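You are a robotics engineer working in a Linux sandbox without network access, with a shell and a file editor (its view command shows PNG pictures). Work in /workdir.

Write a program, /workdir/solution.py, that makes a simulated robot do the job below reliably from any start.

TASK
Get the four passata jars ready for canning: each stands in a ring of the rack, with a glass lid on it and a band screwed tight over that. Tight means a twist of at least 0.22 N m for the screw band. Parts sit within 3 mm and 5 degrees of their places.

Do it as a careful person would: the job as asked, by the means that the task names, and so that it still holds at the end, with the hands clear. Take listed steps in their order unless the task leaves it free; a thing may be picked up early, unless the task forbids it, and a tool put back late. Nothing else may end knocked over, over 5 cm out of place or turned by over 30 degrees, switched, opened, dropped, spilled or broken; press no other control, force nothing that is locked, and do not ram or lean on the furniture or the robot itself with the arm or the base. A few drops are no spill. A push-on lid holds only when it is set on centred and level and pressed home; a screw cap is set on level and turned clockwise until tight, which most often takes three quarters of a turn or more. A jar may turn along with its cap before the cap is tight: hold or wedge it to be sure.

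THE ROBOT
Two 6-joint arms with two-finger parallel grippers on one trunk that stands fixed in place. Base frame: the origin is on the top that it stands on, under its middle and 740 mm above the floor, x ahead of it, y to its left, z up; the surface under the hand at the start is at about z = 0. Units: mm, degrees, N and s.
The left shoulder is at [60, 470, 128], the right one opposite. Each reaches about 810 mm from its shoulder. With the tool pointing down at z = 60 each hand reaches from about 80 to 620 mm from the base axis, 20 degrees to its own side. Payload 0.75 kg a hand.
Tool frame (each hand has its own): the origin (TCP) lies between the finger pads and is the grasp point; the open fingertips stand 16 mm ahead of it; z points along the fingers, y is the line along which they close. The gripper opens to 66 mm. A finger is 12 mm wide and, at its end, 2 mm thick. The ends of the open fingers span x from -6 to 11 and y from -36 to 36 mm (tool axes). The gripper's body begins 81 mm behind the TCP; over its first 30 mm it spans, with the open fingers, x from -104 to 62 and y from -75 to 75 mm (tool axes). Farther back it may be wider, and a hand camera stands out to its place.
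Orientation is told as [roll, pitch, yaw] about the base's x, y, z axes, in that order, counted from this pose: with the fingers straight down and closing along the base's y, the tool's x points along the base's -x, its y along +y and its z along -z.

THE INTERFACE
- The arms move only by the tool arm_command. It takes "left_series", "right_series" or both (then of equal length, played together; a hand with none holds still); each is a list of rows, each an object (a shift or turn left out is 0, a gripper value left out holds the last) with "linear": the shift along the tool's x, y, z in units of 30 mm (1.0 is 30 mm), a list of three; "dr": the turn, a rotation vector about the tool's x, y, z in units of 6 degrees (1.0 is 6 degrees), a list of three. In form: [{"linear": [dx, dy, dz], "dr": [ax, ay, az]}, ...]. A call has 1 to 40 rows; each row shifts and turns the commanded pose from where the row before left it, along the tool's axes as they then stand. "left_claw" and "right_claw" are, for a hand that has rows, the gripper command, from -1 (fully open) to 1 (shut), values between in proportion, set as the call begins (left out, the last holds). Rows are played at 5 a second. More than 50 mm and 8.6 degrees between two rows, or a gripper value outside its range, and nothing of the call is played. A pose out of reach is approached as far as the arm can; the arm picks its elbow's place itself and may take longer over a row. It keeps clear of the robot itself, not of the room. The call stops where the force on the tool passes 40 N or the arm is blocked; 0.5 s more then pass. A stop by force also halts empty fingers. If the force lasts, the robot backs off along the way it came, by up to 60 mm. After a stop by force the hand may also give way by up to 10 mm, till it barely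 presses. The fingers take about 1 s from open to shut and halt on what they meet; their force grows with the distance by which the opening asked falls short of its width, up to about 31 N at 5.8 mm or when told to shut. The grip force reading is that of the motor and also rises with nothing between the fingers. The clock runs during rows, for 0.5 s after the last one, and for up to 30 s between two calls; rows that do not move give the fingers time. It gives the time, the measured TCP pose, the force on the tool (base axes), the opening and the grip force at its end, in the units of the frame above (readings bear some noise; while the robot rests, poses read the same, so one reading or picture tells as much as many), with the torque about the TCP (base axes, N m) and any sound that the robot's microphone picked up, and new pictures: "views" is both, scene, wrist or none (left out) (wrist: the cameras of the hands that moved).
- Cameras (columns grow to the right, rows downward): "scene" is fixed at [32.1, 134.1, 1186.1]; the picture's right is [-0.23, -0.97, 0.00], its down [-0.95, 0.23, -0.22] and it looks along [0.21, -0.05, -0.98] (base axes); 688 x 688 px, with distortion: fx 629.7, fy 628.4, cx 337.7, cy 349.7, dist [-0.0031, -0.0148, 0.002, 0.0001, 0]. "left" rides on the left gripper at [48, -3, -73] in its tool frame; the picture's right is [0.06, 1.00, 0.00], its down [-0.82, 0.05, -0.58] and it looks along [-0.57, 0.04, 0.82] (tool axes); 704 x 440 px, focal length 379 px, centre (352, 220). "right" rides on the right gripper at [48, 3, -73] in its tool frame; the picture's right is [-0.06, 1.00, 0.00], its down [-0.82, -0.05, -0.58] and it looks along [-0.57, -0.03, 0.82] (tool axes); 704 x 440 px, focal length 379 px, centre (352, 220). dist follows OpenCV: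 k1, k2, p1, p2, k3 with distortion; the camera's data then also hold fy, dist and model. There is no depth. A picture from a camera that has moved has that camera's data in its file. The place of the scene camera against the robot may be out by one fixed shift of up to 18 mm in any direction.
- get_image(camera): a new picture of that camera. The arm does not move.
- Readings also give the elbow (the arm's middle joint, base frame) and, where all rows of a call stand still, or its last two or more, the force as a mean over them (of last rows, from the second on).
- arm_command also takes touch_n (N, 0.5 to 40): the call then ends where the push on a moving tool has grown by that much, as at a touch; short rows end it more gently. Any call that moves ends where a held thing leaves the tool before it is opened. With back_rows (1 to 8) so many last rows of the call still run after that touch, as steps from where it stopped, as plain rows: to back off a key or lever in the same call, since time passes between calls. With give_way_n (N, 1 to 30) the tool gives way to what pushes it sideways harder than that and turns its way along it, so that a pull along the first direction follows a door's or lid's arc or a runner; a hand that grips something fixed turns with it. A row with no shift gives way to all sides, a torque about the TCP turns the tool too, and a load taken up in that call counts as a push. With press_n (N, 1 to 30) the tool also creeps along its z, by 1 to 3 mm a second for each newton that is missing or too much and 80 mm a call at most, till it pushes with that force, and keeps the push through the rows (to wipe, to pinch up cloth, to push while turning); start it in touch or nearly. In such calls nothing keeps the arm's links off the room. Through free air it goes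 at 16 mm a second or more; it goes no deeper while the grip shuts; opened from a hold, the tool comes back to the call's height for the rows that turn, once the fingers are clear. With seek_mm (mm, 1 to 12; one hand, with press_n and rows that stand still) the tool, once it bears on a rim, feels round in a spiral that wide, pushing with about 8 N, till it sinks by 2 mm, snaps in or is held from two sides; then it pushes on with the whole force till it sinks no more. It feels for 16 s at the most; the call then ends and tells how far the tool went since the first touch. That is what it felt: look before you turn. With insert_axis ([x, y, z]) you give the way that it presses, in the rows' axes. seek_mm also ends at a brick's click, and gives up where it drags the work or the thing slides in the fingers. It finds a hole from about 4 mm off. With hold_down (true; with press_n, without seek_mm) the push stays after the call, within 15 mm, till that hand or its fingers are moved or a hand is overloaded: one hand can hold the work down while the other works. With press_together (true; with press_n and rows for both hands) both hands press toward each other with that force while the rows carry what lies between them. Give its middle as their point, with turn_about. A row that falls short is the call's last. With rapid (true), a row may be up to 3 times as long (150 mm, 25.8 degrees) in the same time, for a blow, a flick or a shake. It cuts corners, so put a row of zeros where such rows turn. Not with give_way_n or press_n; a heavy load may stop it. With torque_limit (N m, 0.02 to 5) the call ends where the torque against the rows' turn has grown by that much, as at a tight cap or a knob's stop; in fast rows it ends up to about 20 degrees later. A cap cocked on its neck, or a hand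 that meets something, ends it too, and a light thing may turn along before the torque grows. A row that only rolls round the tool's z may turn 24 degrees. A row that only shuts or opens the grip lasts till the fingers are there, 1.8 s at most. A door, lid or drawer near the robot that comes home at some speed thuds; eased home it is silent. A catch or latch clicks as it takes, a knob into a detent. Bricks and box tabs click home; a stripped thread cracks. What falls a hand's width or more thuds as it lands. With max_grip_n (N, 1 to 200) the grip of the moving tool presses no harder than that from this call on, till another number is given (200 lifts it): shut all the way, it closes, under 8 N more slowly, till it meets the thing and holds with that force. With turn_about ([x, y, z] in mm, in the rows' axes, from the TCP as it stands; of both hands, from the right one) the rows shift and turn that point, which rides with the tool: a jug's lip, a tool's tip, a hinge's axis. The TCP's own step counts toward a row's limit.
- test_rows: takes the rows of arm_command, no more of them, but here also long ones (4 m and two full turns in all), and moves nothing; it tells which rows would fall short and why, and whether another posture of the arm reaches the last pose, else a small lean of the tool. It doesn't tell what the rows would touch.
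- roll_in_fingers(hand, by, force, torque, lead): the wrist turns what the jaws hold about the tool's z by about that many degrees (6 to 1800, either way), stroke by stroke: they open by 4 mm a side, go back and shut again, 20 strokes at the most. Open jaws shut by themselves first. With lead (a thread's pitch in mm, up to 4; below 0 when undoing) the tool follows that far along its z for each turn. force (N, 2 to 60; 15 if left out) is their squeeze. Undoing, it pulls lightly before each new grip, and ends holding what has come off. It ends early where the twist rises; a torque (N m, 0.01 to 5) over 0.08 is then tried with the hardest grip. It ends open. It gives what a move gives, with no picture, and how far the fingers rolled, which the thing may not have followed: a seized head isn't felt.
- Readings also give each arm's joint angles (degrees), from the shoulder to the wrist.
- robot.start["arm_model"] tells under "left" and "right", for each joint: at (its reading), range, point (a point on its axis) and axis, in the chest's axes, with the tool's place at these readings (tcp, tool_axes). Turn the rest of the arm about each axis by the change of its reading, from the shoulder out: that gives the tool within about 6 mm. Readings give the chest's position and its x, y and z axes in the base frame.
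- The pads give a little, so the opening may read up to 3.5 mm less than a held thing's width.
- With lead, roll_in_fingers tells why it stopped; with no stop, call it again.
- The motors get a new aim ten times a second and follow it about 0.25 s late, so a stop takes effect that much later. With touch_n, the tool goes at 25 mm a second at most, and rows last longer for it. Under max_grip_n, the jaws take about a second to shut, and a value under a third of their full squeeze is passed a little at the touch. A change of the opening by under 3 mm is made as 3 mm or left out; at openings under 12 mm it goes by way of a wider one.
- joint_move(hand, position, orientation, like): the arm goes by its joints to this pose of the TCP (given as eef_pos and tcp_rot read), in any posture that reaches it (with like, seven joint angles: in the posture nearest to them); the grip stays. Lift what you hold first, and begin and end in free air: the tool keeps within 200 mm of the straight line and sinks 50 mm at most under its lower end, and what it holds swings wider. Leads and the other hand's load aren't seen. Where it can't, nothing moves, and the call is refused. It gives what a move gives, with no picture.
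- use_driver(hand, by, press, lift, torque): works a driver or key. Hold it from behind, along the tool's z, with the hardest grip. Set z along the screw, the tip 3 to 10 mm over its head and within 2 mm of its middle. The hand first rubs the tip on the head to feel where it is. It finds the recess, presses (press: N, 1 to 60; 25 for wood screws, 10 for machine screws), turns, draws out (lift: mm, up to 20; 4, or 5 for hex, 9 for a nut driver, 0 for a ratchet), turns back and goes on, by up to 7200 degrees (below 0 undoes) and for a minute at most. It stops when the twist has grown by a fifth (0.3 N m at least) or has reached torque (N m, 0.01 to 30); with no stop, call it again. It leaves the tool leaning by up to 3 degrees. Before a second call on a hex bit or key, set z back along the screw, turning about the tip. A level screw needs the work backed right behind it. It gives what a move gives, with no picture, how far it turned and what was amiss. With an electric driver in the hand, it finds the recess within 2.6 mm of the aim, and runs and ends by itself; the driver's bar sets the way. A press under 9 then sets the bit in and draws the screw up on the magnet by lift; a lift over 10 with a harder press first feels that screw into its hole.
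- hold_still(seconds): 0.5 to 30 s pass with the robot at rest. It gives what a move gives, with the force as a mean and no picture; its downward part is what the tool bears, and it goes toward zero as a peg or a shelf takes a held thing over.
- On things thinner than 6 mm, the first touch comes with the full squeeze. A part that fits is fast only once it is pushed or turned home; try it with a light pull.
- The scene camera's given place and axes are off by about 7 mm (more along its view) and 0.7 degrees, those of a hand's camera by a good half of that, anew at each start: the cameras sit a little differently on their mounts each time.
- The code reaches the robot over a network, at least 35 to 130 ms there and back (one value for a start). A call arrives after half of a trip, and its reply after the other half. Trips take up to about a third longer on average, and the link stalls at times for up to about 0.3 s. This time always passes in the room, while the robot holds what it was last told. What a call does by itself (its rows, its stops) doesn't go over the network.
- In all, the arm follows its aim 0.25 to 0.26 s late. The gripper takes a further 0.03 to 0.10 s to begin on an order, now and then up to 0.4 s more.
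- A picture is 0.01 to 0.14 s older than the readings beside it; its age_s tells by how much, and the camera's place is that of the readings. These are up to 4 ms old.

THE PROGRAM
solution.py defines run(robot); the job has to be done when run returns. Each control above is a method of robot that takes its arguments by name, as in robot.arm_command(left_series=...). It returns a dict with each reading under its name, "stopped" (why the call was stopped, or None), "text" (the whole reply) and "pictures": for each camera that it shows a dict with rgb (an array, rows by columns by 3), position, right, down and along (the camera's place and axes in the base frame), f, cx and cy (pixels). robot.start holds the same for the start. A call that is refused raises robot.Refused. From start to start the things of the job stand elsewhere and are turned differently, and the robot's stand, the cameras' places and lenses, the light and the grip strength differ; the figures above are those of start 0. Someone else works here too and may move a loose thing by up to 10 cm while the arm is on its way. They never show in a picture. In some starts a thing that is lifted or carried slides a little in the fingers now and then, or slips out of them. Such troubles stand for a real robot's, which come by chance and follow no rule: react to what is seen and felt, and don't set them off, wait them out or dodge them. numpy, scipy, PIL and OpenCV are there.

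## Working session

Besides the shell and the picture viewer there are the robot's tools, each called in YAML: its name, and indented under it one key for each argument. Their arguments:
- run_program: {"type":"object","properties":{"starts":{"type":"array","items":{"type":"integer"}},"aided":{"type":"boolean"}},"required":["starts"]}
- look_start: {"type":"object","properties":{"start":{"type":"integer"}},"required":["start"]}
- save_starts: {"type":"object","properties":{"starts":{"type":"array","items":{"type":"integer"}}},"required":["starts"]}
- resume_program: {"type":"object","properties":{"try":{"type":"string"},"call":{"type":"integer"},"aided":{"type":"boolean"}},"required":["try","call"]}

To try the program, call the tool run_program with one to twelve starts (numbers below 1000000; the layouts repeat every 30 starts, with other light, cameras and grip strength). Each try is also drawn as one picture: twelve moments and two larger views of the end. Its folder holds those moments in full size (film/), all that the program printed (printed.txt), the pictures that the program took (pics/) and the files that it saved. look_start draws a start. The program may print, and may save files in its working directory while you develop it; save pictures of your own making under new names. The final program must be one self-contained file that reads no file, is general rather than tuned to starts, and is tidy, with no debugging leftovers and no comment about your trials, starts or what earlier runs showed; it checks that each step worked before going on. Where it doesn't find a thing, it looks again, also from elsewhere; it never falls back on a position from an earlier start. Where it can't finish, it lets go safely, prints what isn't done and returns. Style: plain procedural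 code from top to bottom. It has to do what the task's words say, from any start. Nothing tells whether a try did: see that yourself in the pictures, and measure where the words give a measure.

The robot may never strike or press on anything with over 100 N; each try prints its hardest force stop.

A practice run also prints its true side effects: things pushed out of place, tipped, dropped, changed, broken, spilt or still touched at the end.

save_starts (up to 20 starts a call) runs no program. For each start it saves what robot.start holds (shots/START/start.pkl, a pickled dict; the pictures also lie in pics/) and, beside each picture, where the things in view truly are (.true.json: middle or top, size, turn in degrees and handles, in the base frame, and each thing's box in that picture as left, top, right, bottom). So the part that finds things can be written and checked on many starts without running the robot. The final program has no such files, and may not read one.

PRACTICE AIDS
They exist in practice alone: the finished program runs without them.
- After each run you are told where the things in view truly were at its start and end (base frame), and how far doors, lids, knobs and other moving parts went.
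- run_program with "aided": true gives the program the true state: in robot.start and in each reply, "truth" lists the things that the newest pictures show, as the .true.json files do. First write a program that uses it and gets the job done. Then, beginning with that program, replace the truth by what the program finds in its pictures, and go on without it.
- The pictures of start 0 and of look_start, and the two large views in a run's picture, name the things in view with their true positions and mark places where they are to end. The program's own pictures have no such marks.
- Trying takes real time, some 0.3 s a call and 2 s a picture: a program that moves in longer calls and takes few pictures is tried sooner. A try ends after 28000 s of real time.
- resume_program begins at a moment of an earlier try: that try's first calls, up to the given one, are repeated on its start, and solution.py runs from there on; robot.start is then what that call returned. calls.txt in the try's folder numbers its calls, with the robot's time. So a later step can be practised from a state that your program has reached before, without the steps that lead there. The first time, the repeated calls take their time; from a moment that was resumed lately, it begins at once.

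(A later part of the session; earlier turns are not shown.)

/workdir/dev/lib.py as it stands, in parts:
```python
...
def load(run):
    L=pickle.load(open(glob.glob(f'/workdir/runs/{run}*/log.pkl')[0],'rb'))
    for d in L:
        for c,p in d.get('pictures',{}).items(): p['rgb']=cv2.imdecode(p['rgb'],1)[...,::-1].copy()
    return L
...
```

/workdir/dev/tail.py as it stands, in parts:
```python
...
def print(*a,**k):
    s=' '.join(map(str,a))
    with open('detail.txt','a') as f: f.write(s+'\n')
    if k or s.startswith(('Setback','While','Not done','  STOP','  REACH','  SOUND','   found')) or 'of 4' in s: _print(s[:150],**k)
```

run_program:
  starts: [95,96,97,98,99,100,101,102,103,104,105,106]
  aided: false

```text
start 95: the program ran to its end; ended at 1942 s after 903 calls; force stops 0; side effects: none; picture: runs/034_start95/film.png
truly, at the start (base frame, mm): canning rack middle [320.0, -65.0, 31.0], turned -90.0 degrees; passata jar middle [171.0, 120.0, 48.0], turned 94.0 degrees; glass lid middle [530.0, -365.0, 8.0], turned -91.0 degrees; passata jar middle [203.0, 323.0, 48.0], turned -59.0 degrees; glass lid middle [379.0, -259.0, 8.0], turned 150.0 degrees; passata jar middle [334.0, 112.0, 48.0], turned 20.0 degrees; glass lid middle [21.0, -166.0, 8.0], turned 160.0 degrees; passata jar middle [399.0, 217.0, 48.0], turned -180.0 degrees; glass lid middle [204.0, -360.0, 8.0], turned -37.0 degrees; screw band middle [154.0, -217.0, 11.0], turned 41.0 degrees; screw band middle [287.0, -353.0, 11.0], turned 171.0 degrees; screw band middle [287.0, -561.0, 11.0], turned 157.0 degrees; screw band middle [400.0, -416.0, 11.0], turned -12.0 degrees; canner pot middle [595.0, 385.0, 80.0], turned -90.0 degrees; canner load leaflet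 middle [542.0, -46.0, 133.0], turned -88.0 degrees
truly, at the end (base frame, mm): canning rack middle [320.0, -65.0, 31.0], turned -90.0 degrees; passata jar middle [367.0, -18.0, 54.0], turned 150.0 degrees; glass lid middle [275.0, -110.0, 102.0], turned 66.0 degrees; passata jar middle [366.0, -111.0, 54.0], turned -57.0 degrees; glass lid middle [275.0, -18.0, 102.0], turned 116.0 degrees; passata jar middle [275.0, -18.0, 54.0], turned 39.0 degrees; glass lid middle [367.0, -18.0, 102.0], turned 171.0 degrees; passata jar middle [275.0, -110.0, 54.0], turned -158.0 degrees; glass lid middle [365.0, -110.0, 102.0], turned 34.0 degrees; screw band middle [367.0, -18.0, 98.0], turned -93.0 degrees; screw band middle [275.0, -18.0, 98.0], turned 79.0 degrees; screw band middle [275.0, -110.0, 98.0], turned 106.0 degrees; screw band middle [366.0, -111.0, 98.0], turned -99.0 degrees; canner pot middle [595.0, 385.0, 80.0], turned -90.0 degrees
4 of 4 jars stand closed in the rack.

start 96: the program ran to its end; ended at 1909 s after 914 calls; force stops 0; side effects: none; picture: runs/034_start96/film.png
truly, at the start (base frame, mm): canning rack middle [355.0, 12.0, 31.0], turned -79.0 degrees; passata jar middle [197.0, 187.0, 48.0], turned 88.0 degrees; glass lid middle [452.0, -265.0, 8.0], turned 60.0 degrees; passata jar middle [333.0, 348.0, 48.0], turned -16.0 degrees; glass lid middle [185.0, -73.0, 8.0], turned 178.0 degrees; passata jar middle [399.0, 242.0, 48.0], turned 5.0 degrees; glass lid middle [458.0, -450.0, 8.0], turned -138.0 degrees; passata jar middle [227.0, 323.0, 48.0], turned 13.0 degrees; glass lid middle [276.0, -519.0, 8.0], turned 25.0 degrees; screw band middle [271.0, -193.0, 11.0], turned -104.0 degrees; screw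 band middle [229.0, -352.0, 11.0], turned 58.0 degrees; screw band middle [116.0, -157.0, 11.0], turned -84.0 degrees; screw band middle [342.0, -355.0, 11.0], turned 132.0 degrees; canner load leaflet middle [600.0, 22.0, 133.0], turned -93.0 degrees
truly, at the end (base frame, mm): canning rack middle [355.0, 12.0, 31.0], turned -79.0 degrees; passata jar middle [410.0, -24.0, 54.0], turned 112.0 degrees; glass lid middle [393.0, 65.0, 102.0], turned -120.0 degrees; passata jar middle [302.0, 48.0, 54.0], turned 55.0 degrees; glass lid middle [409.0, -24.0, 102.0], turned -141.0 degrees; passata jar middle [319.0, -41.0, 54.0], turned 12.0 degrees; glass lid middle [302.0, 48.0, 102.0], turned 59.0 degrees; passata jar middle [393.0, 65.0, 54.0], turned 76.0 degrees; glass lid middle [319.0, -41.0, 102.0], turned 163.0 degrees; screw band middle [393.0, 65.0, 98.0], turned -159.0 degrees; screw band middle [319.0, -41.0, 98.0], turned -34.0 degrees; screw band middle [410.0, -24.0, 98.0], turned 124.0 degrees; screw band middle [302.0, 48.0, 98.0], turned 111.0 degrees; canner pot middle [595.0, 435.0, 80.0], turned -90.0 degrees
4 of 4 jars stand closed in the rack.

start 97: the program ran to its end; ended at 1961 s after 923 calls; force stops 0; side effects: none; picture: runs/034_start97/film.png
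truly, at the start (base frame, mm): canning rack middle [295.0, 73.0, 31.0], turned -97.0 degrees; passata jar middle [96.0, 288.0, 48.0], turned -153.0 degrees; glass lid middle [386.0, -281.0, 8.0], turned 92.0 degrees; passata jar middle [192.0, 244.0, 48.0], turned 160.0 degrees; glass lid middle [280.0, -317.0, 8.0], turned -1.0 degrees; passata jar middle [228.0, 434.0, 48.0], turned 168.0 degrees; glass lid middle [347.0, -374.0, 8.0], turned -94.0 degrees; passata jar middle [291.0, 277.0, 48.0], turned -172.0 degrees; glass lid middle [112.0, -39.0, 8.0], turned -87.0 degrees; screw band middle [336.0, -184.0, 11.0], turned -167.0 degrees; screw band middle [267.0, -436.0, 11.0], turned 55.0 degrees; screw band middle [124.0, -186.0, 11.0], turned 54.0 degrees; screw band middle [373.0, -100.0, 11.0], turned 179.0 degrees; canner load leaflet middle [596.0, -31.0, 133.0], turned -93.0 degrees
truly, at the end (base frame, mm): canning rack middle [295.0, 73.0, 31.0], turned -97.0 degrees; passata jar middle [243.0, 33.0, 54.0], turned -63.0 degrees; glass lid middle [347.0, 113.0, 102.0], turned -111.0 degrees; passata jar middle [335.0, 20.0, 54.0], turned -149.0 degrees; glass lid middle [243.0, 33.0, 102.0], turned 165.0 degrees; passata jar middle [256.0, 123.0, 54.0], turned -163.0 degrees; glass lid middle [255.0, 123.0, 102.0], turned 62.0 degrees; passata jar middle [347.0, 113.0, 54.0], turned -103.0 degrees; glass lid middle [336.0, 20.0, 102.0], turned 59.0 degrees; screw band middle [347.0, 113.0, 98.0], turned 133.0 degrees; screw band middle [255.0, 123.0, 98.0], turned 20.0 degrees; screw band middle [335.0, 20.0, 98.0], turned -71.0 degrees; screw band middle [243.0, 33.0, 98.0], turned 98.0 degrees; canner pot middle [595.0, 485.0, 80.0], turned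 -90.0 degrees
Setback: a jar is not where it was
4 of 4 jars stand closed in the rack.

start 98: the program ran to its end; ended at 1865 s after 896 calls; force stops 0; side effects: none; picture: runs/034_start98/film.png
truly, at the start (base frame, mm): canning rack middle [332.0, 29.0, 31.0], turned -83.0 degrees; passata jar middle [431.0, 280.0, 48.0], turned -120.0 degrees; glass lid middle [262.0, -407.0, 8.0], turned -36.0 degrees; passata jar middle [210.0, 339.0, 48.0], turned 76.0 degrees; glass lid middle [155.0, 105.0, 8.0], turned 21.0 degrees; passata jar middle [329.0, 231.0, 48.0], turned -69.0 degrees; glass lid middle [453.0, -165.0, 8.0], turned -171.0 degrees; passata jar middle [312.0, 489.0, 48.0], turned -151.0 degrees; glass lid middle [289.0, -134.0, 8.0], turned 71.0 degrees; screw band middle [284.0, -319.0, 11.0], turned 65.0 degrees; screw band middle [488.0, -387.0, 11.0], turned 49.0 degrees; screw band middle [207.0, -231.0, 11.0], turned 37.0 degrees; screw band middle [556.0, -178.0, 11.0], turned -138.0 degrees; canner load leaflet middle [604.0, 133.0, 133.0], turned -92.0 degrees
truly, at the end (base frame, mm): canning rack middle [332.0, 29.0, 31.0], turned -83.0 degrees; passata jar middle [371.0, 81.0, 54.0], turned -80.0 degrees; glass lid middle [281.0, 68.0, 102.0], turned 118.0 degrees; passata jar middle [291.0, -21.0, 54.0], turned 80.0 degrees; glass lid middle [383.0, -11.0, 102.0], turned 87.0 degrees; passata jar middle [383.0, -11.0, 54.0], turned -21.0 degrees; glass lid middle [371.0, 82.0, 102.0], turned -11.0 degrees; passata jar middle [281.0, 68.0, 54.0], turned -137.0 degrees; glass lid middle [291.0, -20.0, 102.0], turned 102.0 degrees; screw band middle [291.0, -21.0, 98.0], turned -38.0 degrees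; screw band middle [281.0, 68.0, 98.0], turned 24.0 degrees; screw band middle [383.0, -11.0, 98.0], turned -46.0 degrees; screw band middle [371.0, 81.0, 98.0], turned -95.0 degrees; canner pot middle [595.0, 535.0, 80.0], turned -90.0 degrees
4 of 4 jars stand closed in the rack.

start 99: the program ran to its end; ended at 1994 s after 949 calls; force stops 0; side effects: none; picture: runs/034_start99/film.png
truly, at the start (base frame, mm): canning rack middle [208.0, -76.0, 31.0], turned 80.0 degrees; passata jar middle [141.0, 136.0, 48.0], turned 118.0 degrees; glass lid middle [403.0, -98.0, 8.0], turned 36.0 degrees; passata jar middle [267.0, 242.0, 48.0], turned 146.0 degrees; glass lid middle [347.0, -499.0, 8.0], turned -170.0 degrees; passata jar middle [298.0, 114.0, 48.0], turned -111.0 degrees; glass lid middle [175.0, -254.0, 8.0], turned -87.0 degrees; passata jar middle [431.0, 132.0, 48.0], turned -118.0 degrees; glass lid middle [523.0, -452.0, 8.0], turned 76.0 degrees; screw band middle [420.0, -298.0, 11.0], turned -159.0 degrees; screw band middle [172.0, -569.0, 11.0], turned -167.0 degrees; screw band middle [269.0, -350.0, 11.0], turned -6.0 degrees; screw band middle [90.0, -337.0, 11.0], turned -43.0 degrees; canner pot middle [595.0, 385.0, 80.0], turned -90.0 degrees
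truly, at the end (base frame, mm): canning rack middle [208.0, -76.0, 31.0], turned 80.0 degrees; passata jar middle [262.0, -37.0, 54.0], turned 176.0 degrees; glass lid middle [262.0, -37.0, 102.0], turned 147.0 degrees; passata jar middle [246.0, -128.0, 54.0], turned 168.0 degrees; glass lid middle [246.0, -128.0, 102.0], turned -25.0 degrees; passata jar middle [172.0, -22.0, 54.0], turned -40.0 degrees; glass lid middle [172.0, -22.0, 102.0], turned 29.0 degrees; passata jar middle [154.0, -112.0, 54.0], turned -125.0 degrees; glass lid middle [155.0, -112.0, 102.0], turned -172.0 degrees; screw band middle [246.0, -128.0, 98.0], turned 118.0 degrees; screw band middle [154.0, -112.0, 98.0], turned -46.0 degrees; screw band middle [172.0, -22.0, 98.0], turned -58.0 degrees; screw band middle [262.0, -37.0, 98.0], turned -28.0 degrees; canner pot middle [595.0, 385.0, 80.0], turned -90.0 degrees
Setback: the right arm was stopped: a pose was out of reach
Setback: the right arm was stopped: stopped in row 6 (right hand): the held thing left the tool; the commanded pose is now the measured one
4 of 4 jars stand closed in the rack.

start 100: the program ran to its end; ended at 1927 s after 942 calls; force stops 0; side effects: none; picture: runs/034_start100/film.png
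truly, at the start (base frame, mm): canning rack middle [345.0, 39.0, 31.0], turned -92.0 degrees; passata jar middle [98.0, 149.0, 48.0], turned -61.0 degrees; glass lid middle [162.0, -111.0, 8.0], turned -9.0 degrees; passata jar middle [403.0, 216.0, 48.0], turned -103.0 degrees; glass lid middle [173.0, -268.0, 8.0], turned -106.0 degrees; passata jar middle [250.0, 346.0, 48.0], turned 25.0 degrees; glass lid middle [449.0, -148.0, 8.0], turned 152.0 degrees; passata jar middle [374.0, 308.0, 48.0], turned -47.0 degrees; glass lid middle [351.0, -292.0, 8.0], turned 131.0 degrees; screw band middle [453.0, -239.0, 11.0], turned 6.0 degrees; screw band middle [345.0, -455.0, 11.0], turned 67.0 degrees; screw band middle [279.0, -146.0, 11.0], turned 162.0 degrees; screw band middle [156.0, -355.0, 11.0], turned 176.0 degrees; canner load leaflet middle [616.0, 50.0, 133.0], turned -93.0 degrees
truly, at the end (base frame, mm): canning rack middle [345.0, 39.0, 31.0], turned -92.0 degrees; passata jar middle [388.0, -9.0, 54.0], turned -22.0 degrees; glass lid middle [388.0, -9.0, 102.0], turned 29.0 degrees; passata jar middle [297.0, -6.0, 54.0], turned -46.0 degrees; glass lid middle [297.0, -7.0, 102.0], turned 5.0 degrees; passata jar middle [392.0, 84.0, 54.0], turned 93.0 degrees; glass lid middle [392.0, 84.0, 102.0], turned -179.0 degrees; passata jar middle [301.0, 86.0, 54.0], turned 6.0 degrees; glass lid middle [301.0, 85.0, 102.0], turned -80.0 degrees; screw band middle [392.0, 84.0, 98.0], turned -7.0 degrees; screw band middle [301.0, 86.0, 98.0], turned 59.0 degrees; screw band middle [388.0, -9.0, 98.0], turned 31.0 degrees; screw band middle [297.0, -6.0, 98.0], turned 111.0 degrees; canner pot middle [595.0, 485.0, 80.0], turned -90.0 degrees
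4 of 4 jars stand closed in the rack.

start 101: the program ran to its end; ended at 1931 s after 931 calls; force stops 0; side effects: none; picture: runs/034_start101/film.png
truly, at the start (base frame, mm): canning rack middle [335.0, 141.0, 31.0], turned -83.0 degrees; passata jar middle [297.0, 361.0, 48.0], turned 149.0 degrees; glass lid middle [304.0, -97.0, 8.0], turned 46.0 degrees; passata jar middle [88.0, 112.0, 48.0], turned 48.0 degrees; glass lid middle [266.0, -18.0, 8.0], turned -8.0 degrees; passata jar middle [97.0, 248.0, 48.0], turned -107.0 degrees; glass lid middle [429.0, -59.0, 8.0], turned -137.0 degrees; glass lid middle [291.0, -182.0, 8.0], turned 159.0 degrees; screw band middle [489.0, -315.0, 11.0], turned 18.0 degrees; screw band middle [125.0, -160.0, 11.0], turned -14.0 degrees; screw band middle [435.0, -182.0, 11.0], turned 134.0 degrees; screw band middle [316.0, -346.0, 11.0], turned 27.0 degrees; canner load leaflet middle [586.0, 176.0, 133.0], turned -93.0 degrees
truly, at the end (base frame, mm): canning rack middle [335.0, 141.0, 31.0], turned -83.0 degrees; passata jar middle [375.0, 192.0, 54.0], turned -158.0 degrees; glass lid middle [294.0, 90.0, 102.0], turned 167.0 degrees; passata jar middle [387.0, 100.0, 54.0], turned 164.0 degrees; glass lid middle [386.0, 100.0, 102.0], turned -168.0 degrees; passata jar middle [295.0, 90.0, 54.0], turned -1.0 degrees; glass lid middle [285.0, 181.0, 102.0], turned -128.0 degrees; passata jar middle [285.0, 181.0, 54.0], turned 78.0 degrees; glass lid middle [375.0, 191.0, 102.0], turned -70.0 degrees; screw band middle [285.0, 181.0, 98.0], turned 4.0 degrees; screw band middle [387.0, 100.0, 98.0], turned -106.0 degrees; screw band middle [295.0, 90.0, 98.0], turned 88.0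 degrees; screw band middle [375.0, 192.0, 98.0], turned -3.0 degrees; canner pot middle [595.0, 585.0, 80.0], turned -90.0 degrees
Setback: a lid is not where it was
4 of 4 jars stand closed in the rack.

start 102: the program ran to its end; ended at 1967 s after 923 calls; force stops 0; side effects: none; picture: runs/034_start102/film.png
truly, at the start (base frame, mm): canning rack middle [258.0, 79.0, 31.0], turned 178.0 degrees; passata jar middle [409.0, 250.0, 48.0], turned -71.0 degrees; glass lid middle [281.0, -157.0, 8.0], turned 40.0 degrees; passata jar middle [66.0, 241.0, 48.0], turned 7.0 degrees; glass lid middle [220.0, -366.0, 8.0], turned -140.0 degrees; passata jar middle [274.0, 278.0, 48.0], turned -129.0 degrees; glass lid middle [233.0, -509.0, 8.0], turned -14.0 degrees; passata jar middle [376.0, 475.0, 48.0], turned -97.0 degrees; glass lid middle [365.0, -420.0, 8.0], turned 76.0 degrees; screw band middle [427.0, -196.0, 11.0], turned 67.0 degrees; screw band middle [142.0, -90.0, 11.0], turned -103.0 degrees; screw band middle [422.0, -311.0, 11.0], turned -120.0 degrees; screw band middle [128.0, -205.0, 11.0], turned 73.0 degrees; canner load leaflet middle [616.0, -31.0, 133.0], turned -87.0 degrees
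truly, at the end (base frame, mm): canning rack middle [259.0, 80.0, 31.0], turned 177.0 degrees; passata jar middle [306.0, 122.0, 54.0], turned -24.0 degrees; glass lid middle [302.0, 31.0, 102.0], turned 115.0 degrees; passata jar middle [302.0, 31.0, 54.0], turned 102.0 degrees; glass lid middle [211.0, 35.0, 102.0], turned -114.0 degrees; passata jar middle [211.0, 35.0, 54.0], turned 173.0 degrees; glass lid middle [215.0, 127.0, 102.0], turned 171.0 degrees; passata jar middle [215.0, 127.0, 54.0], turned -82.0 degrees; glass lid middle [306.0, 122.0, 102.0], turned -120.0 degrees; screw band middle [306.0, 122.0, 98.0], turned 18.0 degrees; screw band middle [302.0, 31.0, 98.0], turned 152.0 degrees; screw band middle [215.0, 127.0, 98.0], turned -167.0 degrees; screw band middle [211.0, 35.0, 98.0], turned -117.0 degrees; canner pot middle [595.0, 485.0, 80.0], turned -90.0 degrees
Setback: the left arm was stopped: stopped in row 7 (left hand): the held thing left the tool; the commanded pose is now the measured one
4 of 4 jars stand closed in the rack.

start 103: the program ran to its end; ended at 1890 s after 907 calls; force stops 0; side effects: none; picture: runs/034_start103/film.png
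truly, at the start (base frame, mm): canning rack middle [369.0, 155.0, 31.0], turned 84.0 degrees; passata jar middle [247.0, 435.0, 48.0], turned 155.0 degrees; glass lid middle [171.0, -60.0, 8.0], turned -121.0 degrees; passata jar middle [294.0, 322.0, 48.0], turned -99.0 degrees; glass lid middle [200.0, -151.0, 8.0], turned -87.0 degrees; passata jar middle [429.0, 335.0, 48.0], turned -176.0 degrees; glass lid middle [363.0, -45.0, 8.0], turned 30.0 degrees; passata jar middle [391.0, 570.0, 48.0], turned 150.0 degrees; glass lid middle [285.0, -146.0, 8.0], turned 162.0 degrees; screw band middle [158.0, 175.0, 11.0], turned -38.0 degrees; screw band middle [546.0, -343.0, 11.0], turned -160.0 degrees; screw band middle [248.0, -277.0, 11.0], turned 161.0 degrees; screw band middle [528.0, -211.0, 11.0], turned 80.0 degrees; canner load leaflet middle [607.0, 130.0, 133.0], turned -87.0 degrees
truly, at the end (base frame, mm): canning rack middle [369.0, 155.0, 31.0], turned 84.0 degrees; passata jar middle [319.0, 113.0, 54.0], turned 171.0 degrees; glass lid middle [410.0, 104.0, 102.0], turned -25.0 degrees; passata jar middle [410.0, 104.0, 54.0], turned -33.0 degrees; glass lid middle [422.0, 195.0, 102.0], turned 60.0 degrees; passata jar middle [421.0, 195.0, 54.0], turned -142.0 degrees; glass lid middle [330.0, 203.0, 102.0], turned 171.0 degrees; passata jar middle [329.0, 204.0, 54.0], turned 153.0 degrees; glass lid middle [319.0, 114.0, 102.0], turned -90.0 degrees; screw band middle [410.0, 104.0, 98.0], turned -134.0 degrees; screw band middle [329.0, 204.0, 98.0], turned 178.0 degrees; screw band middle [421.0, 195.0, 98.0], turned 100.0 degrees; screw band middle [319.0, 113.0, 98.0], turned 29.0 degrees; canner pot middle [595.0, 585.0, 80.0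], turned -90.0 degrees
Setback: a jar is not where it was
4 of 4 jars stand closed in the rack.

start 104: the program ran to its end; ended at 1893 s after 940 calls; force stops 0; side effects: none; picture: runs/034_start104/film.png
truly, at the start (base frame, mm): canning rack middle [326.0, 168.0, 31.0], turned 10.0 degrees; passata jar middle [202.0, 353.0, 48.0], turned -40.0 degrees; glass lid middle [154.0, 33.0, 8.0], turned 93.0 degrees; passata jar middle [294.0, 372.0, 48.0], turned -92.0 degrees; glass lid middle [282.0, -81.0, 8.0], turned -19.0 degrees; passata jar middle [410.0, 346.0, 48.0], turned -33.0 degrees; glass lid middle [12.0, -183.0, 8.0], turned -169.0 degrees; passata jar middle [392.0, 569.0, 48.0], turned -150.0 degrees; glass lid middle [317.0, -368.0, 8.0], turned -103.0 degrees; screw band middle [397.0, -33.0, 11.0], turned -1.0 degrees; screw band middle [270.0, -170.0, 11.0], turned -135.0 degrees; screw band middle [399.0, -295.0, 11.0], turned -109.0 degrees; screw band middle [438.0, -200.0, 11.0], turned 63.0 degrees; canner load leaflet middle [588.0, 77.0, 133.0], turned -83.0 degrees; canner pot middle [595.0, 585.0, 80.0], turned -90.0 degrees
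truly, at the end (base frame, mm): canning rack middle [326.0, 168.0, 31.0], turned 10.0 degrees; passata jar middle [379.0, 130.0, 54.0], turned 32.0 degrees; glass lid middle [290.0, 113.0, 102.0], turned -168.0 degrees; passata jar middle [289.0, 114.0, 54.0], turned -47.0 degrees; glass lid middle [378.0, 130.0, 102.0], turned 72.0 degrees; passata jar middle [364.0, 221.0, 54.0], turned 24.0 degrees; glass lid middle [364.0, 221.0, 102.0], turned -106.0 degrees; passata jar middle [273.0, 205.0, 54.0], turned -134.0 degrees; glass lid middle [273.0, 204.0, 102.0], turned 72.0 degrees; screw band middle [379.0, 130.0, 98.0], turned -85.0 degrees; screw band middle [289.0, 114.0, 98.0], turned 143.0 degrees; screw band middle [273.0, 205.0, 98.0], turned -147.0 degrees; screw band middle [364.0, 221.0, 98.0], turned -6.0 degrees; canner pot middle [595.0, 585.0, 80.0], turned -90.0 degrees
Setback: a lid is not where it was
4 of 4 jars stand closed in the rack.

start 105: the program ran to its end; ended at 2198 s after 1023 calls; force stops 0; side effects: none; picture: runs/034_start105/film.png
truly, at the start (base frame, mm): canning rack middle [214.0, 23.0, 31.0], turned -6.0 degrees; passata jar middle [-14.0, 327.0, 48.0], turned -58.0 degrees; glass lid middle [54.0, 189.0, 8.0], turned -28.0 degrees; passata jar middle [249.0, 261.0, 48.0], turned 119.0 degrees; glass lid middle [387.0, -205.0, 8.0], turned 148.0 degrees; passata jar middle [89.0, 284.0, 48.0], turned 135.0 degrees; glass lid middle [407.0, -70.0, 8.0], turned 110.0 degrees; passata jar middle [376.0, 220.0, 48.0], turned 67.0 degrees; glass lid middle [137.0, -289.0, 8.0], turned -80.0 degrees; screw band middle [287.0, -204.0, 11.0], turned -127.0 degrees; screw band middle [396.0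, 127.0, 11.0], turned -59.0 degrees; screw band middle [382.0, 37.0, 11.0], turned 82.0 degrees; screw band middle [260.0, -380.0, 11.0], turned -29.0 degrees; canner load leaflet middle [561.0, 43.0, 133.0], turned -89.0 degrees
truly, at the end (base frame, mm): canning rack middle [214.0, 23.0, 31.0], turned -6.0 degrees; passata jar middle [174.0, 72.0, 54.0], turned -55.0 degrees; glass lid middle [265.0, 64.0, 102.0], turned 66.0 degrees; passata jar middle [256.0, -26.0, 54.0], turned 129.0 degrees; glass lid middle [164.0, -17.0, 102.0], turned -142.0 degrees; passata jar middle [164.0, -17.0, 54.0], turned 170.0 degrees; glass lid middle [174.0, 72.0, 102.0], turned 86.0 degrees; passata jar middle [266.0, 64.0, 54.0], turned 109.0 degrees; glass lid middle [256.0, -26.0, 102.0], turned -15.0 degrees; screw band middle [256.0, -26.0, 98.0], turned 126.0 degrees; screw band middle [174.0, 72.0, 98.0], turned 165.0 degrees; screw band middle [266.0, 64.0, 98.0], turned -105.0 degrees; screw band middle [164.0, -17.0, 98.0], turned -131.0 degrees; canner pot middle [545.0, 535.0, 80.0], turned -90.0 degrees
4 of 4 jars stand closed in the rack.

start 106: the program ran to its end; ended at 1938 s after 916 calls; force stops 0; side effects: none; picture: runs/034_start106/film.png
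truly, at the start (base frame, mm): canning rack middle [341.0, 22.0, 31.0], turned -179.0 degrees; passata jar middle [143.0, 189.0, 48.0], turned -89.0 degrees; glass lid middle [154.0, -132.0, 8.0], turned 164.0 degrees; passata jar middle [354.0, 229.0, 48.0], turned -163.0 degrees; glass lid middle [152.0, 33.0, 8.0], turned 59.0 degrees; passata jar middle [238.0, 202.0, 48.0], turned 84.0 degrees; glass lid middle [264.0, -223.0, 8.0], turned 120.0 degrees; passata jar middle [348.0, 379.0, 48.0], turned -158.0 degrees; glass lid middle [166.0, -356.0, 8.0], turned 46.0 degrees; screw band middle [358.0, -154.0, 11.0], turned -111.0 degrees; screw band middle [366.0, -417.0, 11.0], turned 138.0 degrees; screw band middle [502.0, -300.0, 11.0], turned -113.0 degrees; screw band middle [408.0, -258.0, 11.0], turned 110.0 degrees; canner load leaflet middle [602.0, -22.0, 133.0], turned -93.0 degrees
truly, at the end (base frame, mm): canning rack middle [341.0, 22.0, 31.0], turned -179.0 degrees; passata jar middle [388.0, -24.0, 54.0], turned -36.0 degrees; glass lid middle [388.0, -24.0, 102.0], turned -134.0 degrees; passata jar middle [296.0, -24.0, 54.0], turned -156.0 degrees; glass lid middle [386.0, 67.0, 102.0], turned 108.0 degrees; passata jar middle [387.0, 67.0, 54.0], turned 177.0 degrees; glass lid middle [297.0, -24.0, 102.0], turned -168.0 degrees; passata jar middle [295.0, 66.0, 54.0], turned -118.0 degrees; glass lid middle [295.0, 66.0, 102.0], turned 171.0 degrees; screw band middle [388.0, -24.0, 98.0], turned 113.0 degrees; screw band middle [295.0, 66.0, 98.0], turned 117.0 degrees; screw band middle [296.0, -24.0, 98.0], turned -122.0 degrees; screw band middle [387.0, 67.0, 98.0], turned 48.0 degrees; canner pot middle [595.0, 435.0, 80.0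], turned -90.0 degrees
4 of 4 jars stand closed in the rack.
```

```bash
cd /workdir; md5sum solution.py runs/034_start99/solution.py; python3 - <<'EOF'
import numpy as np
D={95:((320,-65,-90),[(367,-18),(366,-111),(275,-18),(275,-110)]),
96:((355,12,-79),[(410,-24),(302,48),(319,-41),(393,65)]),
97:((295,73,-97),[(243,33),(335,20),(256,123),(347,113)]),
98:((332,29,-83),[(371,81),(291,-21),(383,-11),(281,68)]),
99:((208,-76,80),[(262,-37),(246,-128),(172,-22),(154,-112)]),
100:((345,39,-92),[(388,-9),(297,-6),(392,84),(301,86)]),
101:((335,141,-83),[(375,192),(387,100),(295,90),(285,181)]),
102:((259,80,177),[(306,122),(302,31),(211,35),(215,127)]),
103:((369,155,84),[(319,113),(410,104),(421,195),(329,204)]),
104:((326,168,10),[(379,130),(289,114),(364,221),(273,205)]),
105:((214,23,-6),[(174,72),(256,-26),(164,-17),(266,64)]),
106:((341,22,-179),[(388,-24),(296,-24),(387,67),(295,66)])}
for s,((x,y,a),J) in D.items():
    a=np.radians(a); R=np.array([[np.cos(a),-np.sin(a)],[np.sin(a),np.cos(a)]])
    rings=np.array([x,y])+46*np.array([[1,1],[1,-1],[-1,1],[-1,-1]])@R.T
    d=np.linalg.norm(np.array(J)[:,None]-rings,axis=2)
    print(s,d.min(1).round(1),len(set(d.argmin(1))))
EOF
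for s in 99 102; do ls runs/034_start$s; cat runs/034_start$s/printed.txt; grep -n -i "stop\|left the\|reach" runs/034_start$s/calls.txt | head; ls runs/034_start$s/pics | wc -l; ls runs/034_start$s/pics | head -4; done
```

```text
aa2797100d938b6be04115348d288838  solution.py
aa2797100d938b6be04115348d288838  runs/034_start99/solution.py
95 [1.4 0.  1.4 1.4] 4
96 [1.1 1.  1.  1.9] 4
97 [0.7 1.7 1.6 0.7] 4
98 [1.3 1.6 0.3 1.1] 4
99 [1.8 1.5 1.5 1.5] 4
100 [1.4 0.8 0.9 0.7] 4
101 [0.3 1.2 0.3 1.3] 4
102 [2.  0.8 1.5 1.4] 4
103 [1.2 0.4 1.7 1.8] 4
104 [0.7 0.8 0.7 0.4] 4
105 [1.8 1.9 1.1 1.4] 4
106 [0.8 0.8 2.  1.4] 4
calls.txt
film
film.png
pics
printed.txt
solution.py
Setback: the right arm was stopped: a pose was out of reach
Setback: the right arm was stopped: stopped in row 6 (right hand): the held thing left the tool; the commanded pose is now the measured one
4 of 4 jars stand closed in the rack.
466
000_left.json
000_left.png
000_right.json
000_right.png
calls.txt
film
film.png
pics
printed.txt
solution.py
Setback: the left arm was stopped: stopped in row 7 (left hand): the held thing left the tool; the commanded pose is now the measured one
4 of 4 jars stand closed in the rack.
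462
000_left.json
000_left.png
000_right.json
000_right.png
```

View /workdir/runs/034_start99/film.png

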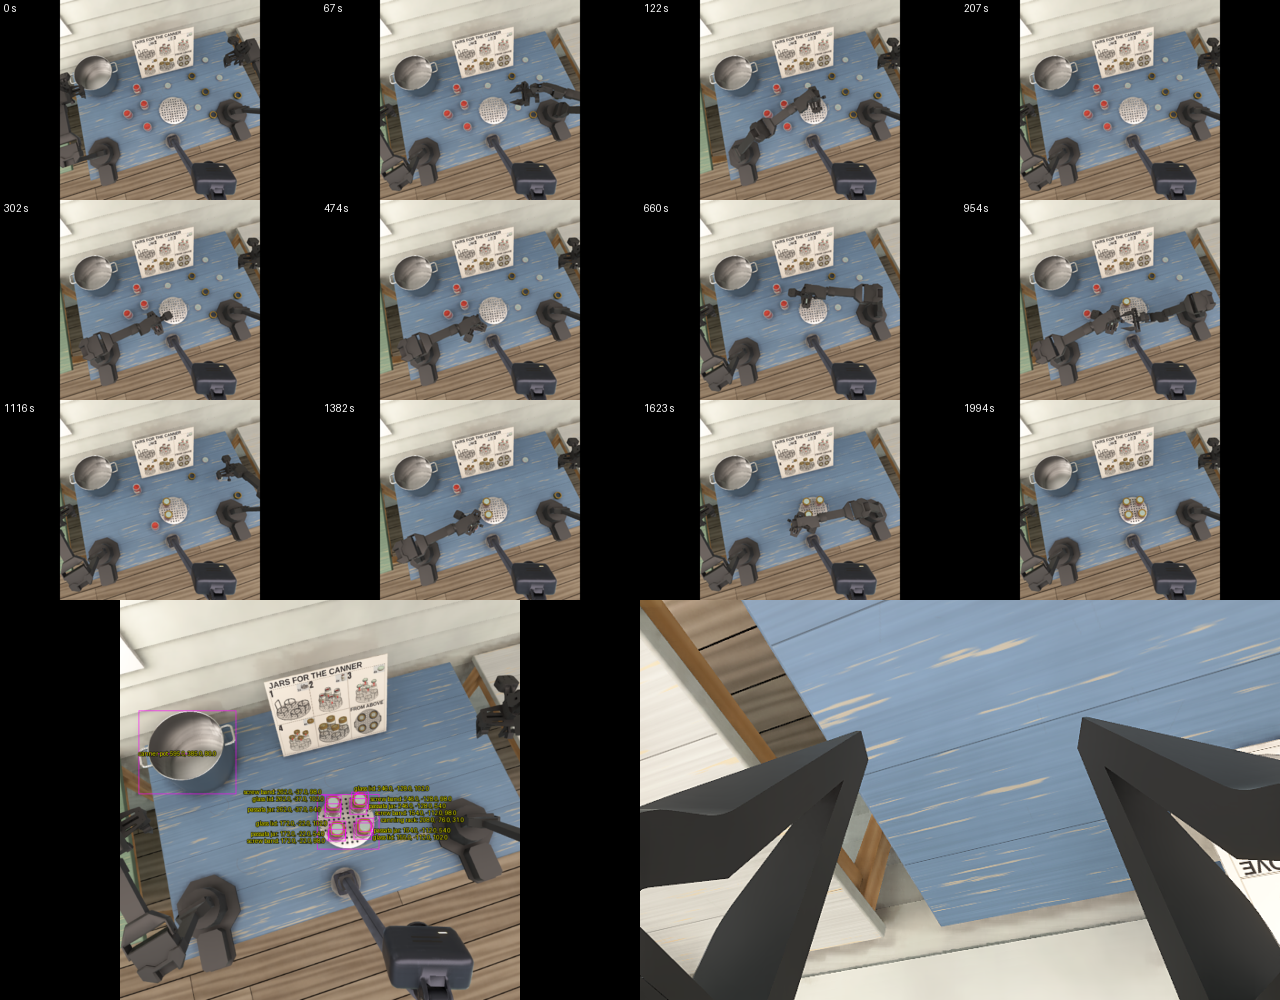

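View /workdir/runs/034_start102/film.png

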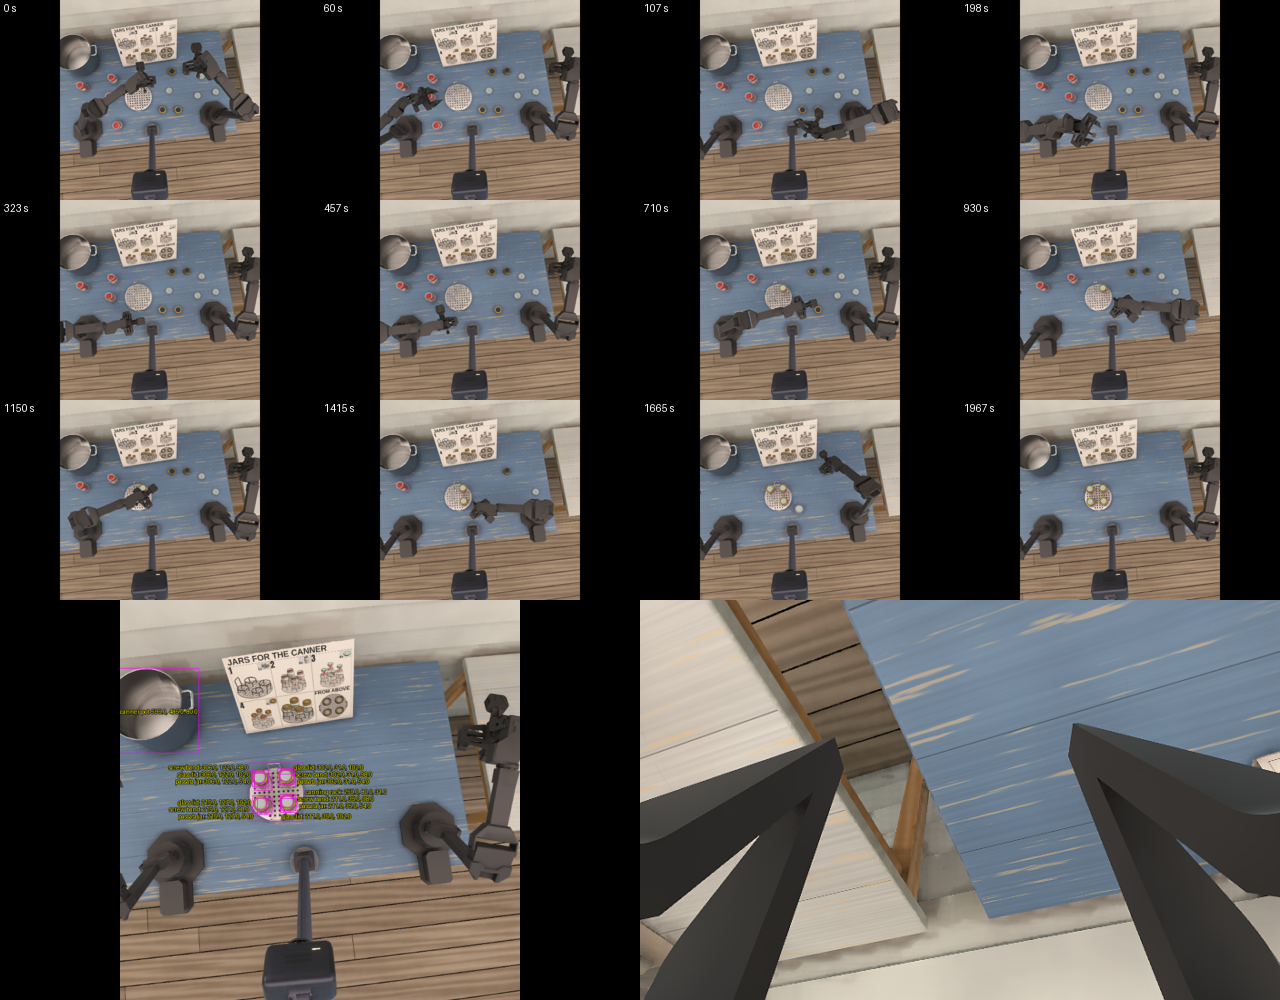

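```bash
cd /workdir; ls runs/034_start99/pics | sed -n 1,14p; cat runs/034_start99/pics/$(ls runs/034_start99/pics | grep json | sed -n 60p) | tr -d ' \n' | cut -c1-400; echo; python3 - <<'EOF'
import glob,json,numpy as np,os
for s in (99,102):
    fs=[f for f in sorted(glob.glob(f'/workdir/runs/034_start{s}/pics/*.json')) if 'true' not in f]
    out=[]
    for f in fs:
        d=json.load(open(f)); out.append('%s:%d'%(os.path.basename(f)[:5],d['position'][2]))
    print(s,' '.join(out))
EOF
```

```text
000_left.json
000_left.png
000_right.json
000_right.png
000_scene.json
000_scene.png
012_left.json
012_left.png
017_right.json
017_right.png
019_right.json
019_right.png
022_right.json
022_right.png
{"position":[349.7,-122.4,100.2],"right":[-0.4913,0.8702,-0.038],"down":[0.6113,0.3756,0.6966],"along":[0.6204,0.319,-0.7164],"f":379.3,"cx":352.0,"cy":220.0,"age_s":0.022}

99 000_l:322 000_r:329 000_s:1124 012_l:352 017_r:352 019_r:282 022_r:279 025_r:277 029_r:281 034_r:279 036_r:284 040_r:276 047_l:280 050_l:287 054_l:275 057_l:287 061_l:283 064_l:281 068_l:282 073_l:404 075_l:402 077_l:405 079_l:401 082_l:403 084_l:402 086_l:404 088_l:403 091_l:485 093_l:485 095_l:486 097_l:485 099_l:487 1000_:176 1005_:229 1007_:340 102_l:487 104_l:486 109_r:404 111_r:402 113_r:403 116_r:402 118_r:402 120_r:401 122_r:402 124_r:401 127_r:481 129_r:483 131_r:479 133_r:482 135_r:482 137_r:487 140_r:484 145_l:216 147_l:188 153_l:237 158_l:209 163_l:173 165_l:164 173_r:127 176_r:100 184_r:236 188_r:208 193_r:182 195_r:175 201_r:217 203_r:149 205_r:118 212_r:263 215_r:230 220_r:193 222_r:188 228_r:241 233_l:233 235_l:203 248_l:229 250_l:199 262_l:228 264_l:196 275_l:226 277_l:226 279_l:196 288_l:298 306_l:218 312_l:184 314_l:174 321_r:277 323_r:224 325_r:196 336_r:294 339_r:237 344_r:208 346_r:194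 348_r:184 350_r:176 356_r:230 360_l:218 362_l:190 368_l:236 373_l:210 378_l:175 380_l:165 387_r:130 389_r:99 397_r:234 400_r:207 405_r:182 407_r:174 412_r:218 414_r:134 416_r:104 422_r:241 425_r:214 430_r:184 432_r:171 437_r:220 442_l:232 444_l:203 455_l:227 457_l:198 469_l:226 471_l:196 482_l:222 484_l:227 486_l:195 497_l:299 516_l:219 521_l:184 523_l:174 531_r:292 535_l:227 537_l:199 543_l:303 546_l:237 551_l:212 553_l:203 555_l:190 557_l:180 563_l:236 565_l:222 567_l:191 573_l:236 577_l:213 582_l:176 584_l:167 592_r:129 594_r:101 601_r:235 604_r:207 609_r:179 611_r:175 616_r:219 618_r:135 620_r:105 626_r:241 629_r:213 634_r:180 636_r:171 641_r:219 645_l:231 647_l:202 658_l:232 660_l:199 670_l:229 672_l:196 684_l:223 686_l:225 688_l:195 696_l:316 713_l:217 718_l:182 720_l:173 727_r:306 729_r:316 731_r:217 733_r:187 738_r:291 741_r:234 746_r:204 748_r:192 750_r:180 752_r:173 758_r:222 762_l:219 764_l:190 772_l:236 776_l:209 781_l:174 783_l:165 790_r:133 792_r:103 800_r:229 803_r:206 808_r:181 810_r:174 815_r:222 817_r:137 825_r:149 827_r:119 833_r:260 836_r:230 841_r:195 844_r:187 849_r:244 854_l:232 856_l:202 867_l:228 869_l:198 880_l:224 882_l:196 893_l:227 895_l:225 897_l:195 907_l:318 927_l:218 932_l:183 934_l:174 941_r:322 943_r:331 945_r:216 947_r:191 962_l:361 965_l:364 967_l:367 969_l:367 973_r:319 975_r:330 977_r:224 979_r:190 986_r:295 989_r:239 994_r:206 996_r:194 998_r:182
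102 000_l:283 000_r:384 000_s:1155 012_l:351 015_l:282 018_l:281 022_l:280 025_l:281 030_l:283 032_l:284 035_l:278 040_l:280 047_r:279 050_r:280 054_r:287 058_r:282 062_r:281 065_r:276 069_r:282 074_l:401 076_l:401 078_l:402 080_l:402 083_l:403 085_l:401 087_l:400 089_l:400 092_l:483 094_l:491 096_l:486 098_l:488 100_l:486 103_l:490 105_l:484 110_r:401 112_r:401 114_r:402 116_r:401 118_r:402 121_r:401 123_r:400 125_r:399 127_r:482 130_r:489 132_r:481 134_r:482 136_r:487 138_r:486 140_r:484 146_l:216 148_l:186 153_l:234 158_l:208 163_l:172 165_l:164 171_l:113 173_l:84 185_l:204 189_l:187 194_l:160 196_l:157 201_l:195 204_l:137 206_l:114 213_l:247 217_l:221 222_l:186 224_l:179 229_l:232 232_l:229 234_l:200 245_l:227 247_l:197 258_l:226 260_l:194 272_l:223 274_l:225 276_l:192 288_l:297 308_l:217 313_l:182 315_l:173 320_l:275 322_l:225 324_l:195 330_l:300 333_l:239 338_l:206 340_l:201 342_l:187 344_l:179 349_l:232 352_l:218 354_l:190 360_l:231 364_l:202 369_l:171 371_l:164 379_r:136 381_r:107 386_r:244 389_r:217 395_r:185 397_r:181 402_r:225 404_r:146 406_r:112 411_r:250 414_r:221 420_r:185 422_r:176 427_r:229 429_r:229 431_r:198 444_r:226 446_r:199 457_r:225 459_r:196 469_r:223 471_r:225 473_r:194 484_r:296 501_r:219 506_r:182 508_r:172 516_l:292 518_l:222 520_l:195 537_r:360 539_r:355 542_r:365 546_l:187 554_l:167 559_l:216 561_l:300 563_l:223 565_l:195 570_l:293 573_l:237 578_l:209 580_l:198 583_l:186 585_l:178 590_l:232 592_l:218 594_l:190 599_l:234 603_l:203 608_l:175 610_l:165 618_r:136 620_r:108 625_r:244 628_r:216 633_r:185 635_r:181 640_r:226 642_r:143 644_r:114 650_r:244 654_r:222 659_r:185 661_r:180 666_r:230 668_r:230 670_r:199 680_r:228 682_r:196 693_r:223 695_r:194 706_r:221 708_r:223 710_r:192 722_r:297 737_r:218 742_r:180 744_r:172 753_l:307 755_l:230 757_l:195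 763_l:296 766_l:243 771_l:210 773_l:199 775_l:185 777_l:179 782_l:231 784_l:218 786_l:189 793_l:236 798_l:205 803_l:177 805_l:165 812_r:138 814_r:106 820_r:243 823_r:216 828_r:185 830_r:181 835_r:226 837_r:145 839_r:115 847_r:247 850_r:219 855_r:187 857_r:178 862_r:228 864_r:229 866_r:199 878_r:228 880_r:197 891_r:221 893_r:194 904_r:221 906_r:224 908_r:194 918_r:295 935_r:215 940_r:181 942_r:171 950_l:322 952_l:221 954_l:194 960_l:299 963_l:242 968_l:210 970_l:198 972_l:185 975_l:180 980_l:231 982_l:343
```

```bash
cd /workdir; python3 - <<'EOF'
import cv2,numpy as np
L=[(99,'817_right'),(99,'825_right'),(99,'827_right'),(99,'947_right'),(99,'962_left'),(99,'979_right'),(102,'520_left'),(102,'537_right'),(102,'546_left'),(102,'554_left'),(102,'559_left'),(102,'982_left')]
ims=[]
for s,n in L:
    im=cv2.resize(cv2.imread(f'/workdir/runs/034_start{s}/pics/{n}.png'),None,fx=.62,fy=.62,interpolation=cv2.INTER_AREA)
    cv2.putText(im,f'{s} {n}',(5,18),0,.55,(0,255,0),2); ims.append(im)
cv2.imwrite('/tmp/m.png',np.vstack([np.hstack(ims[i:i+3]) for i in range(0,12,3)]))
EOF
```

```text
(no output)
```

View /tmp/m.png

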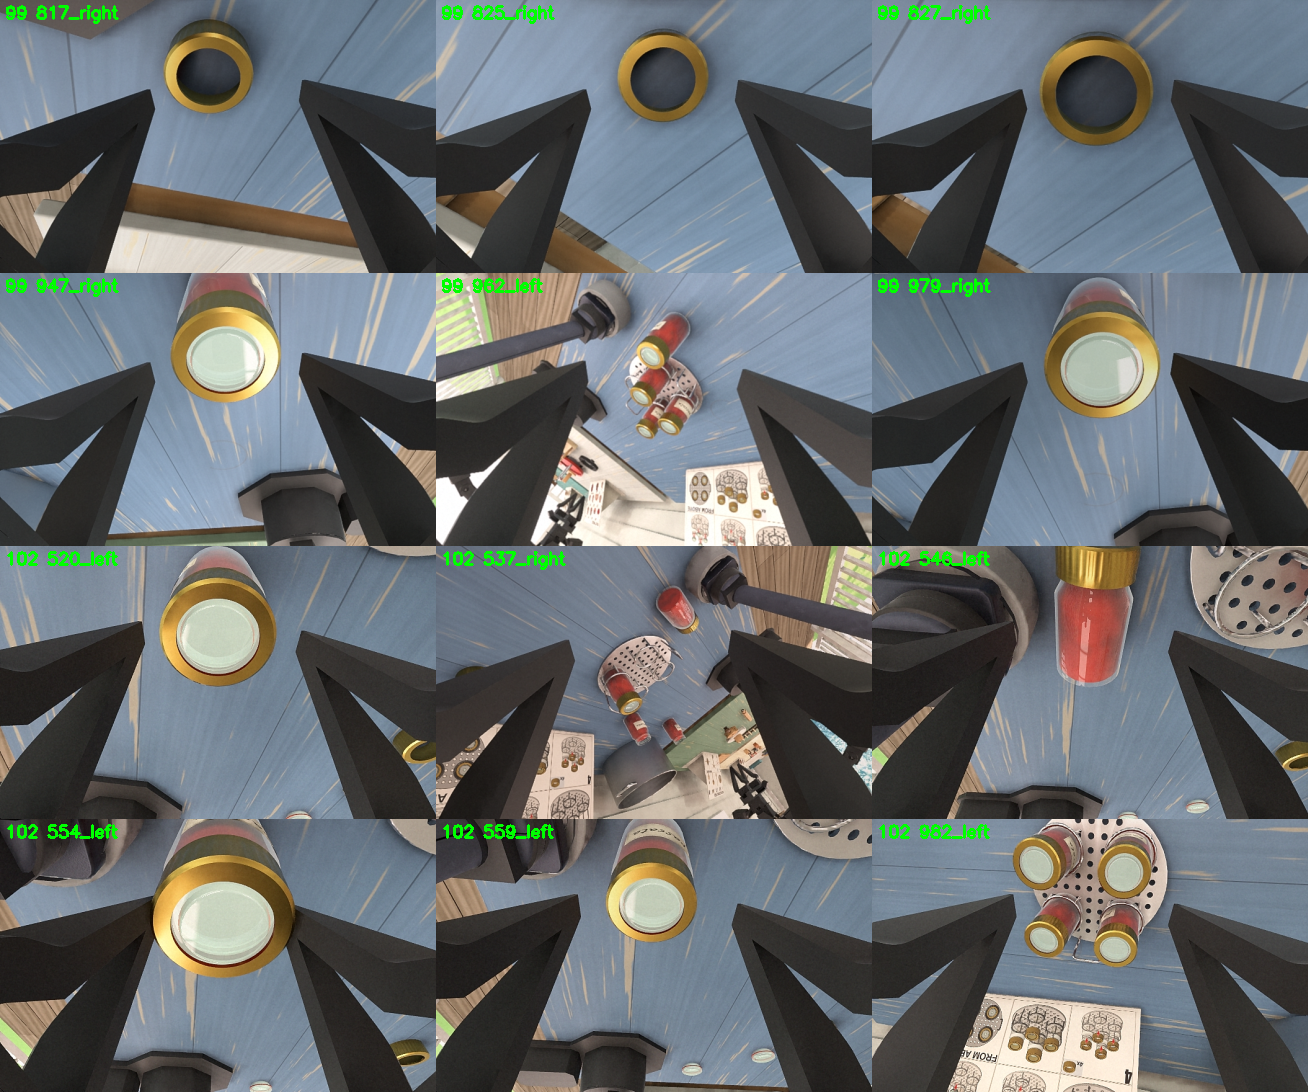

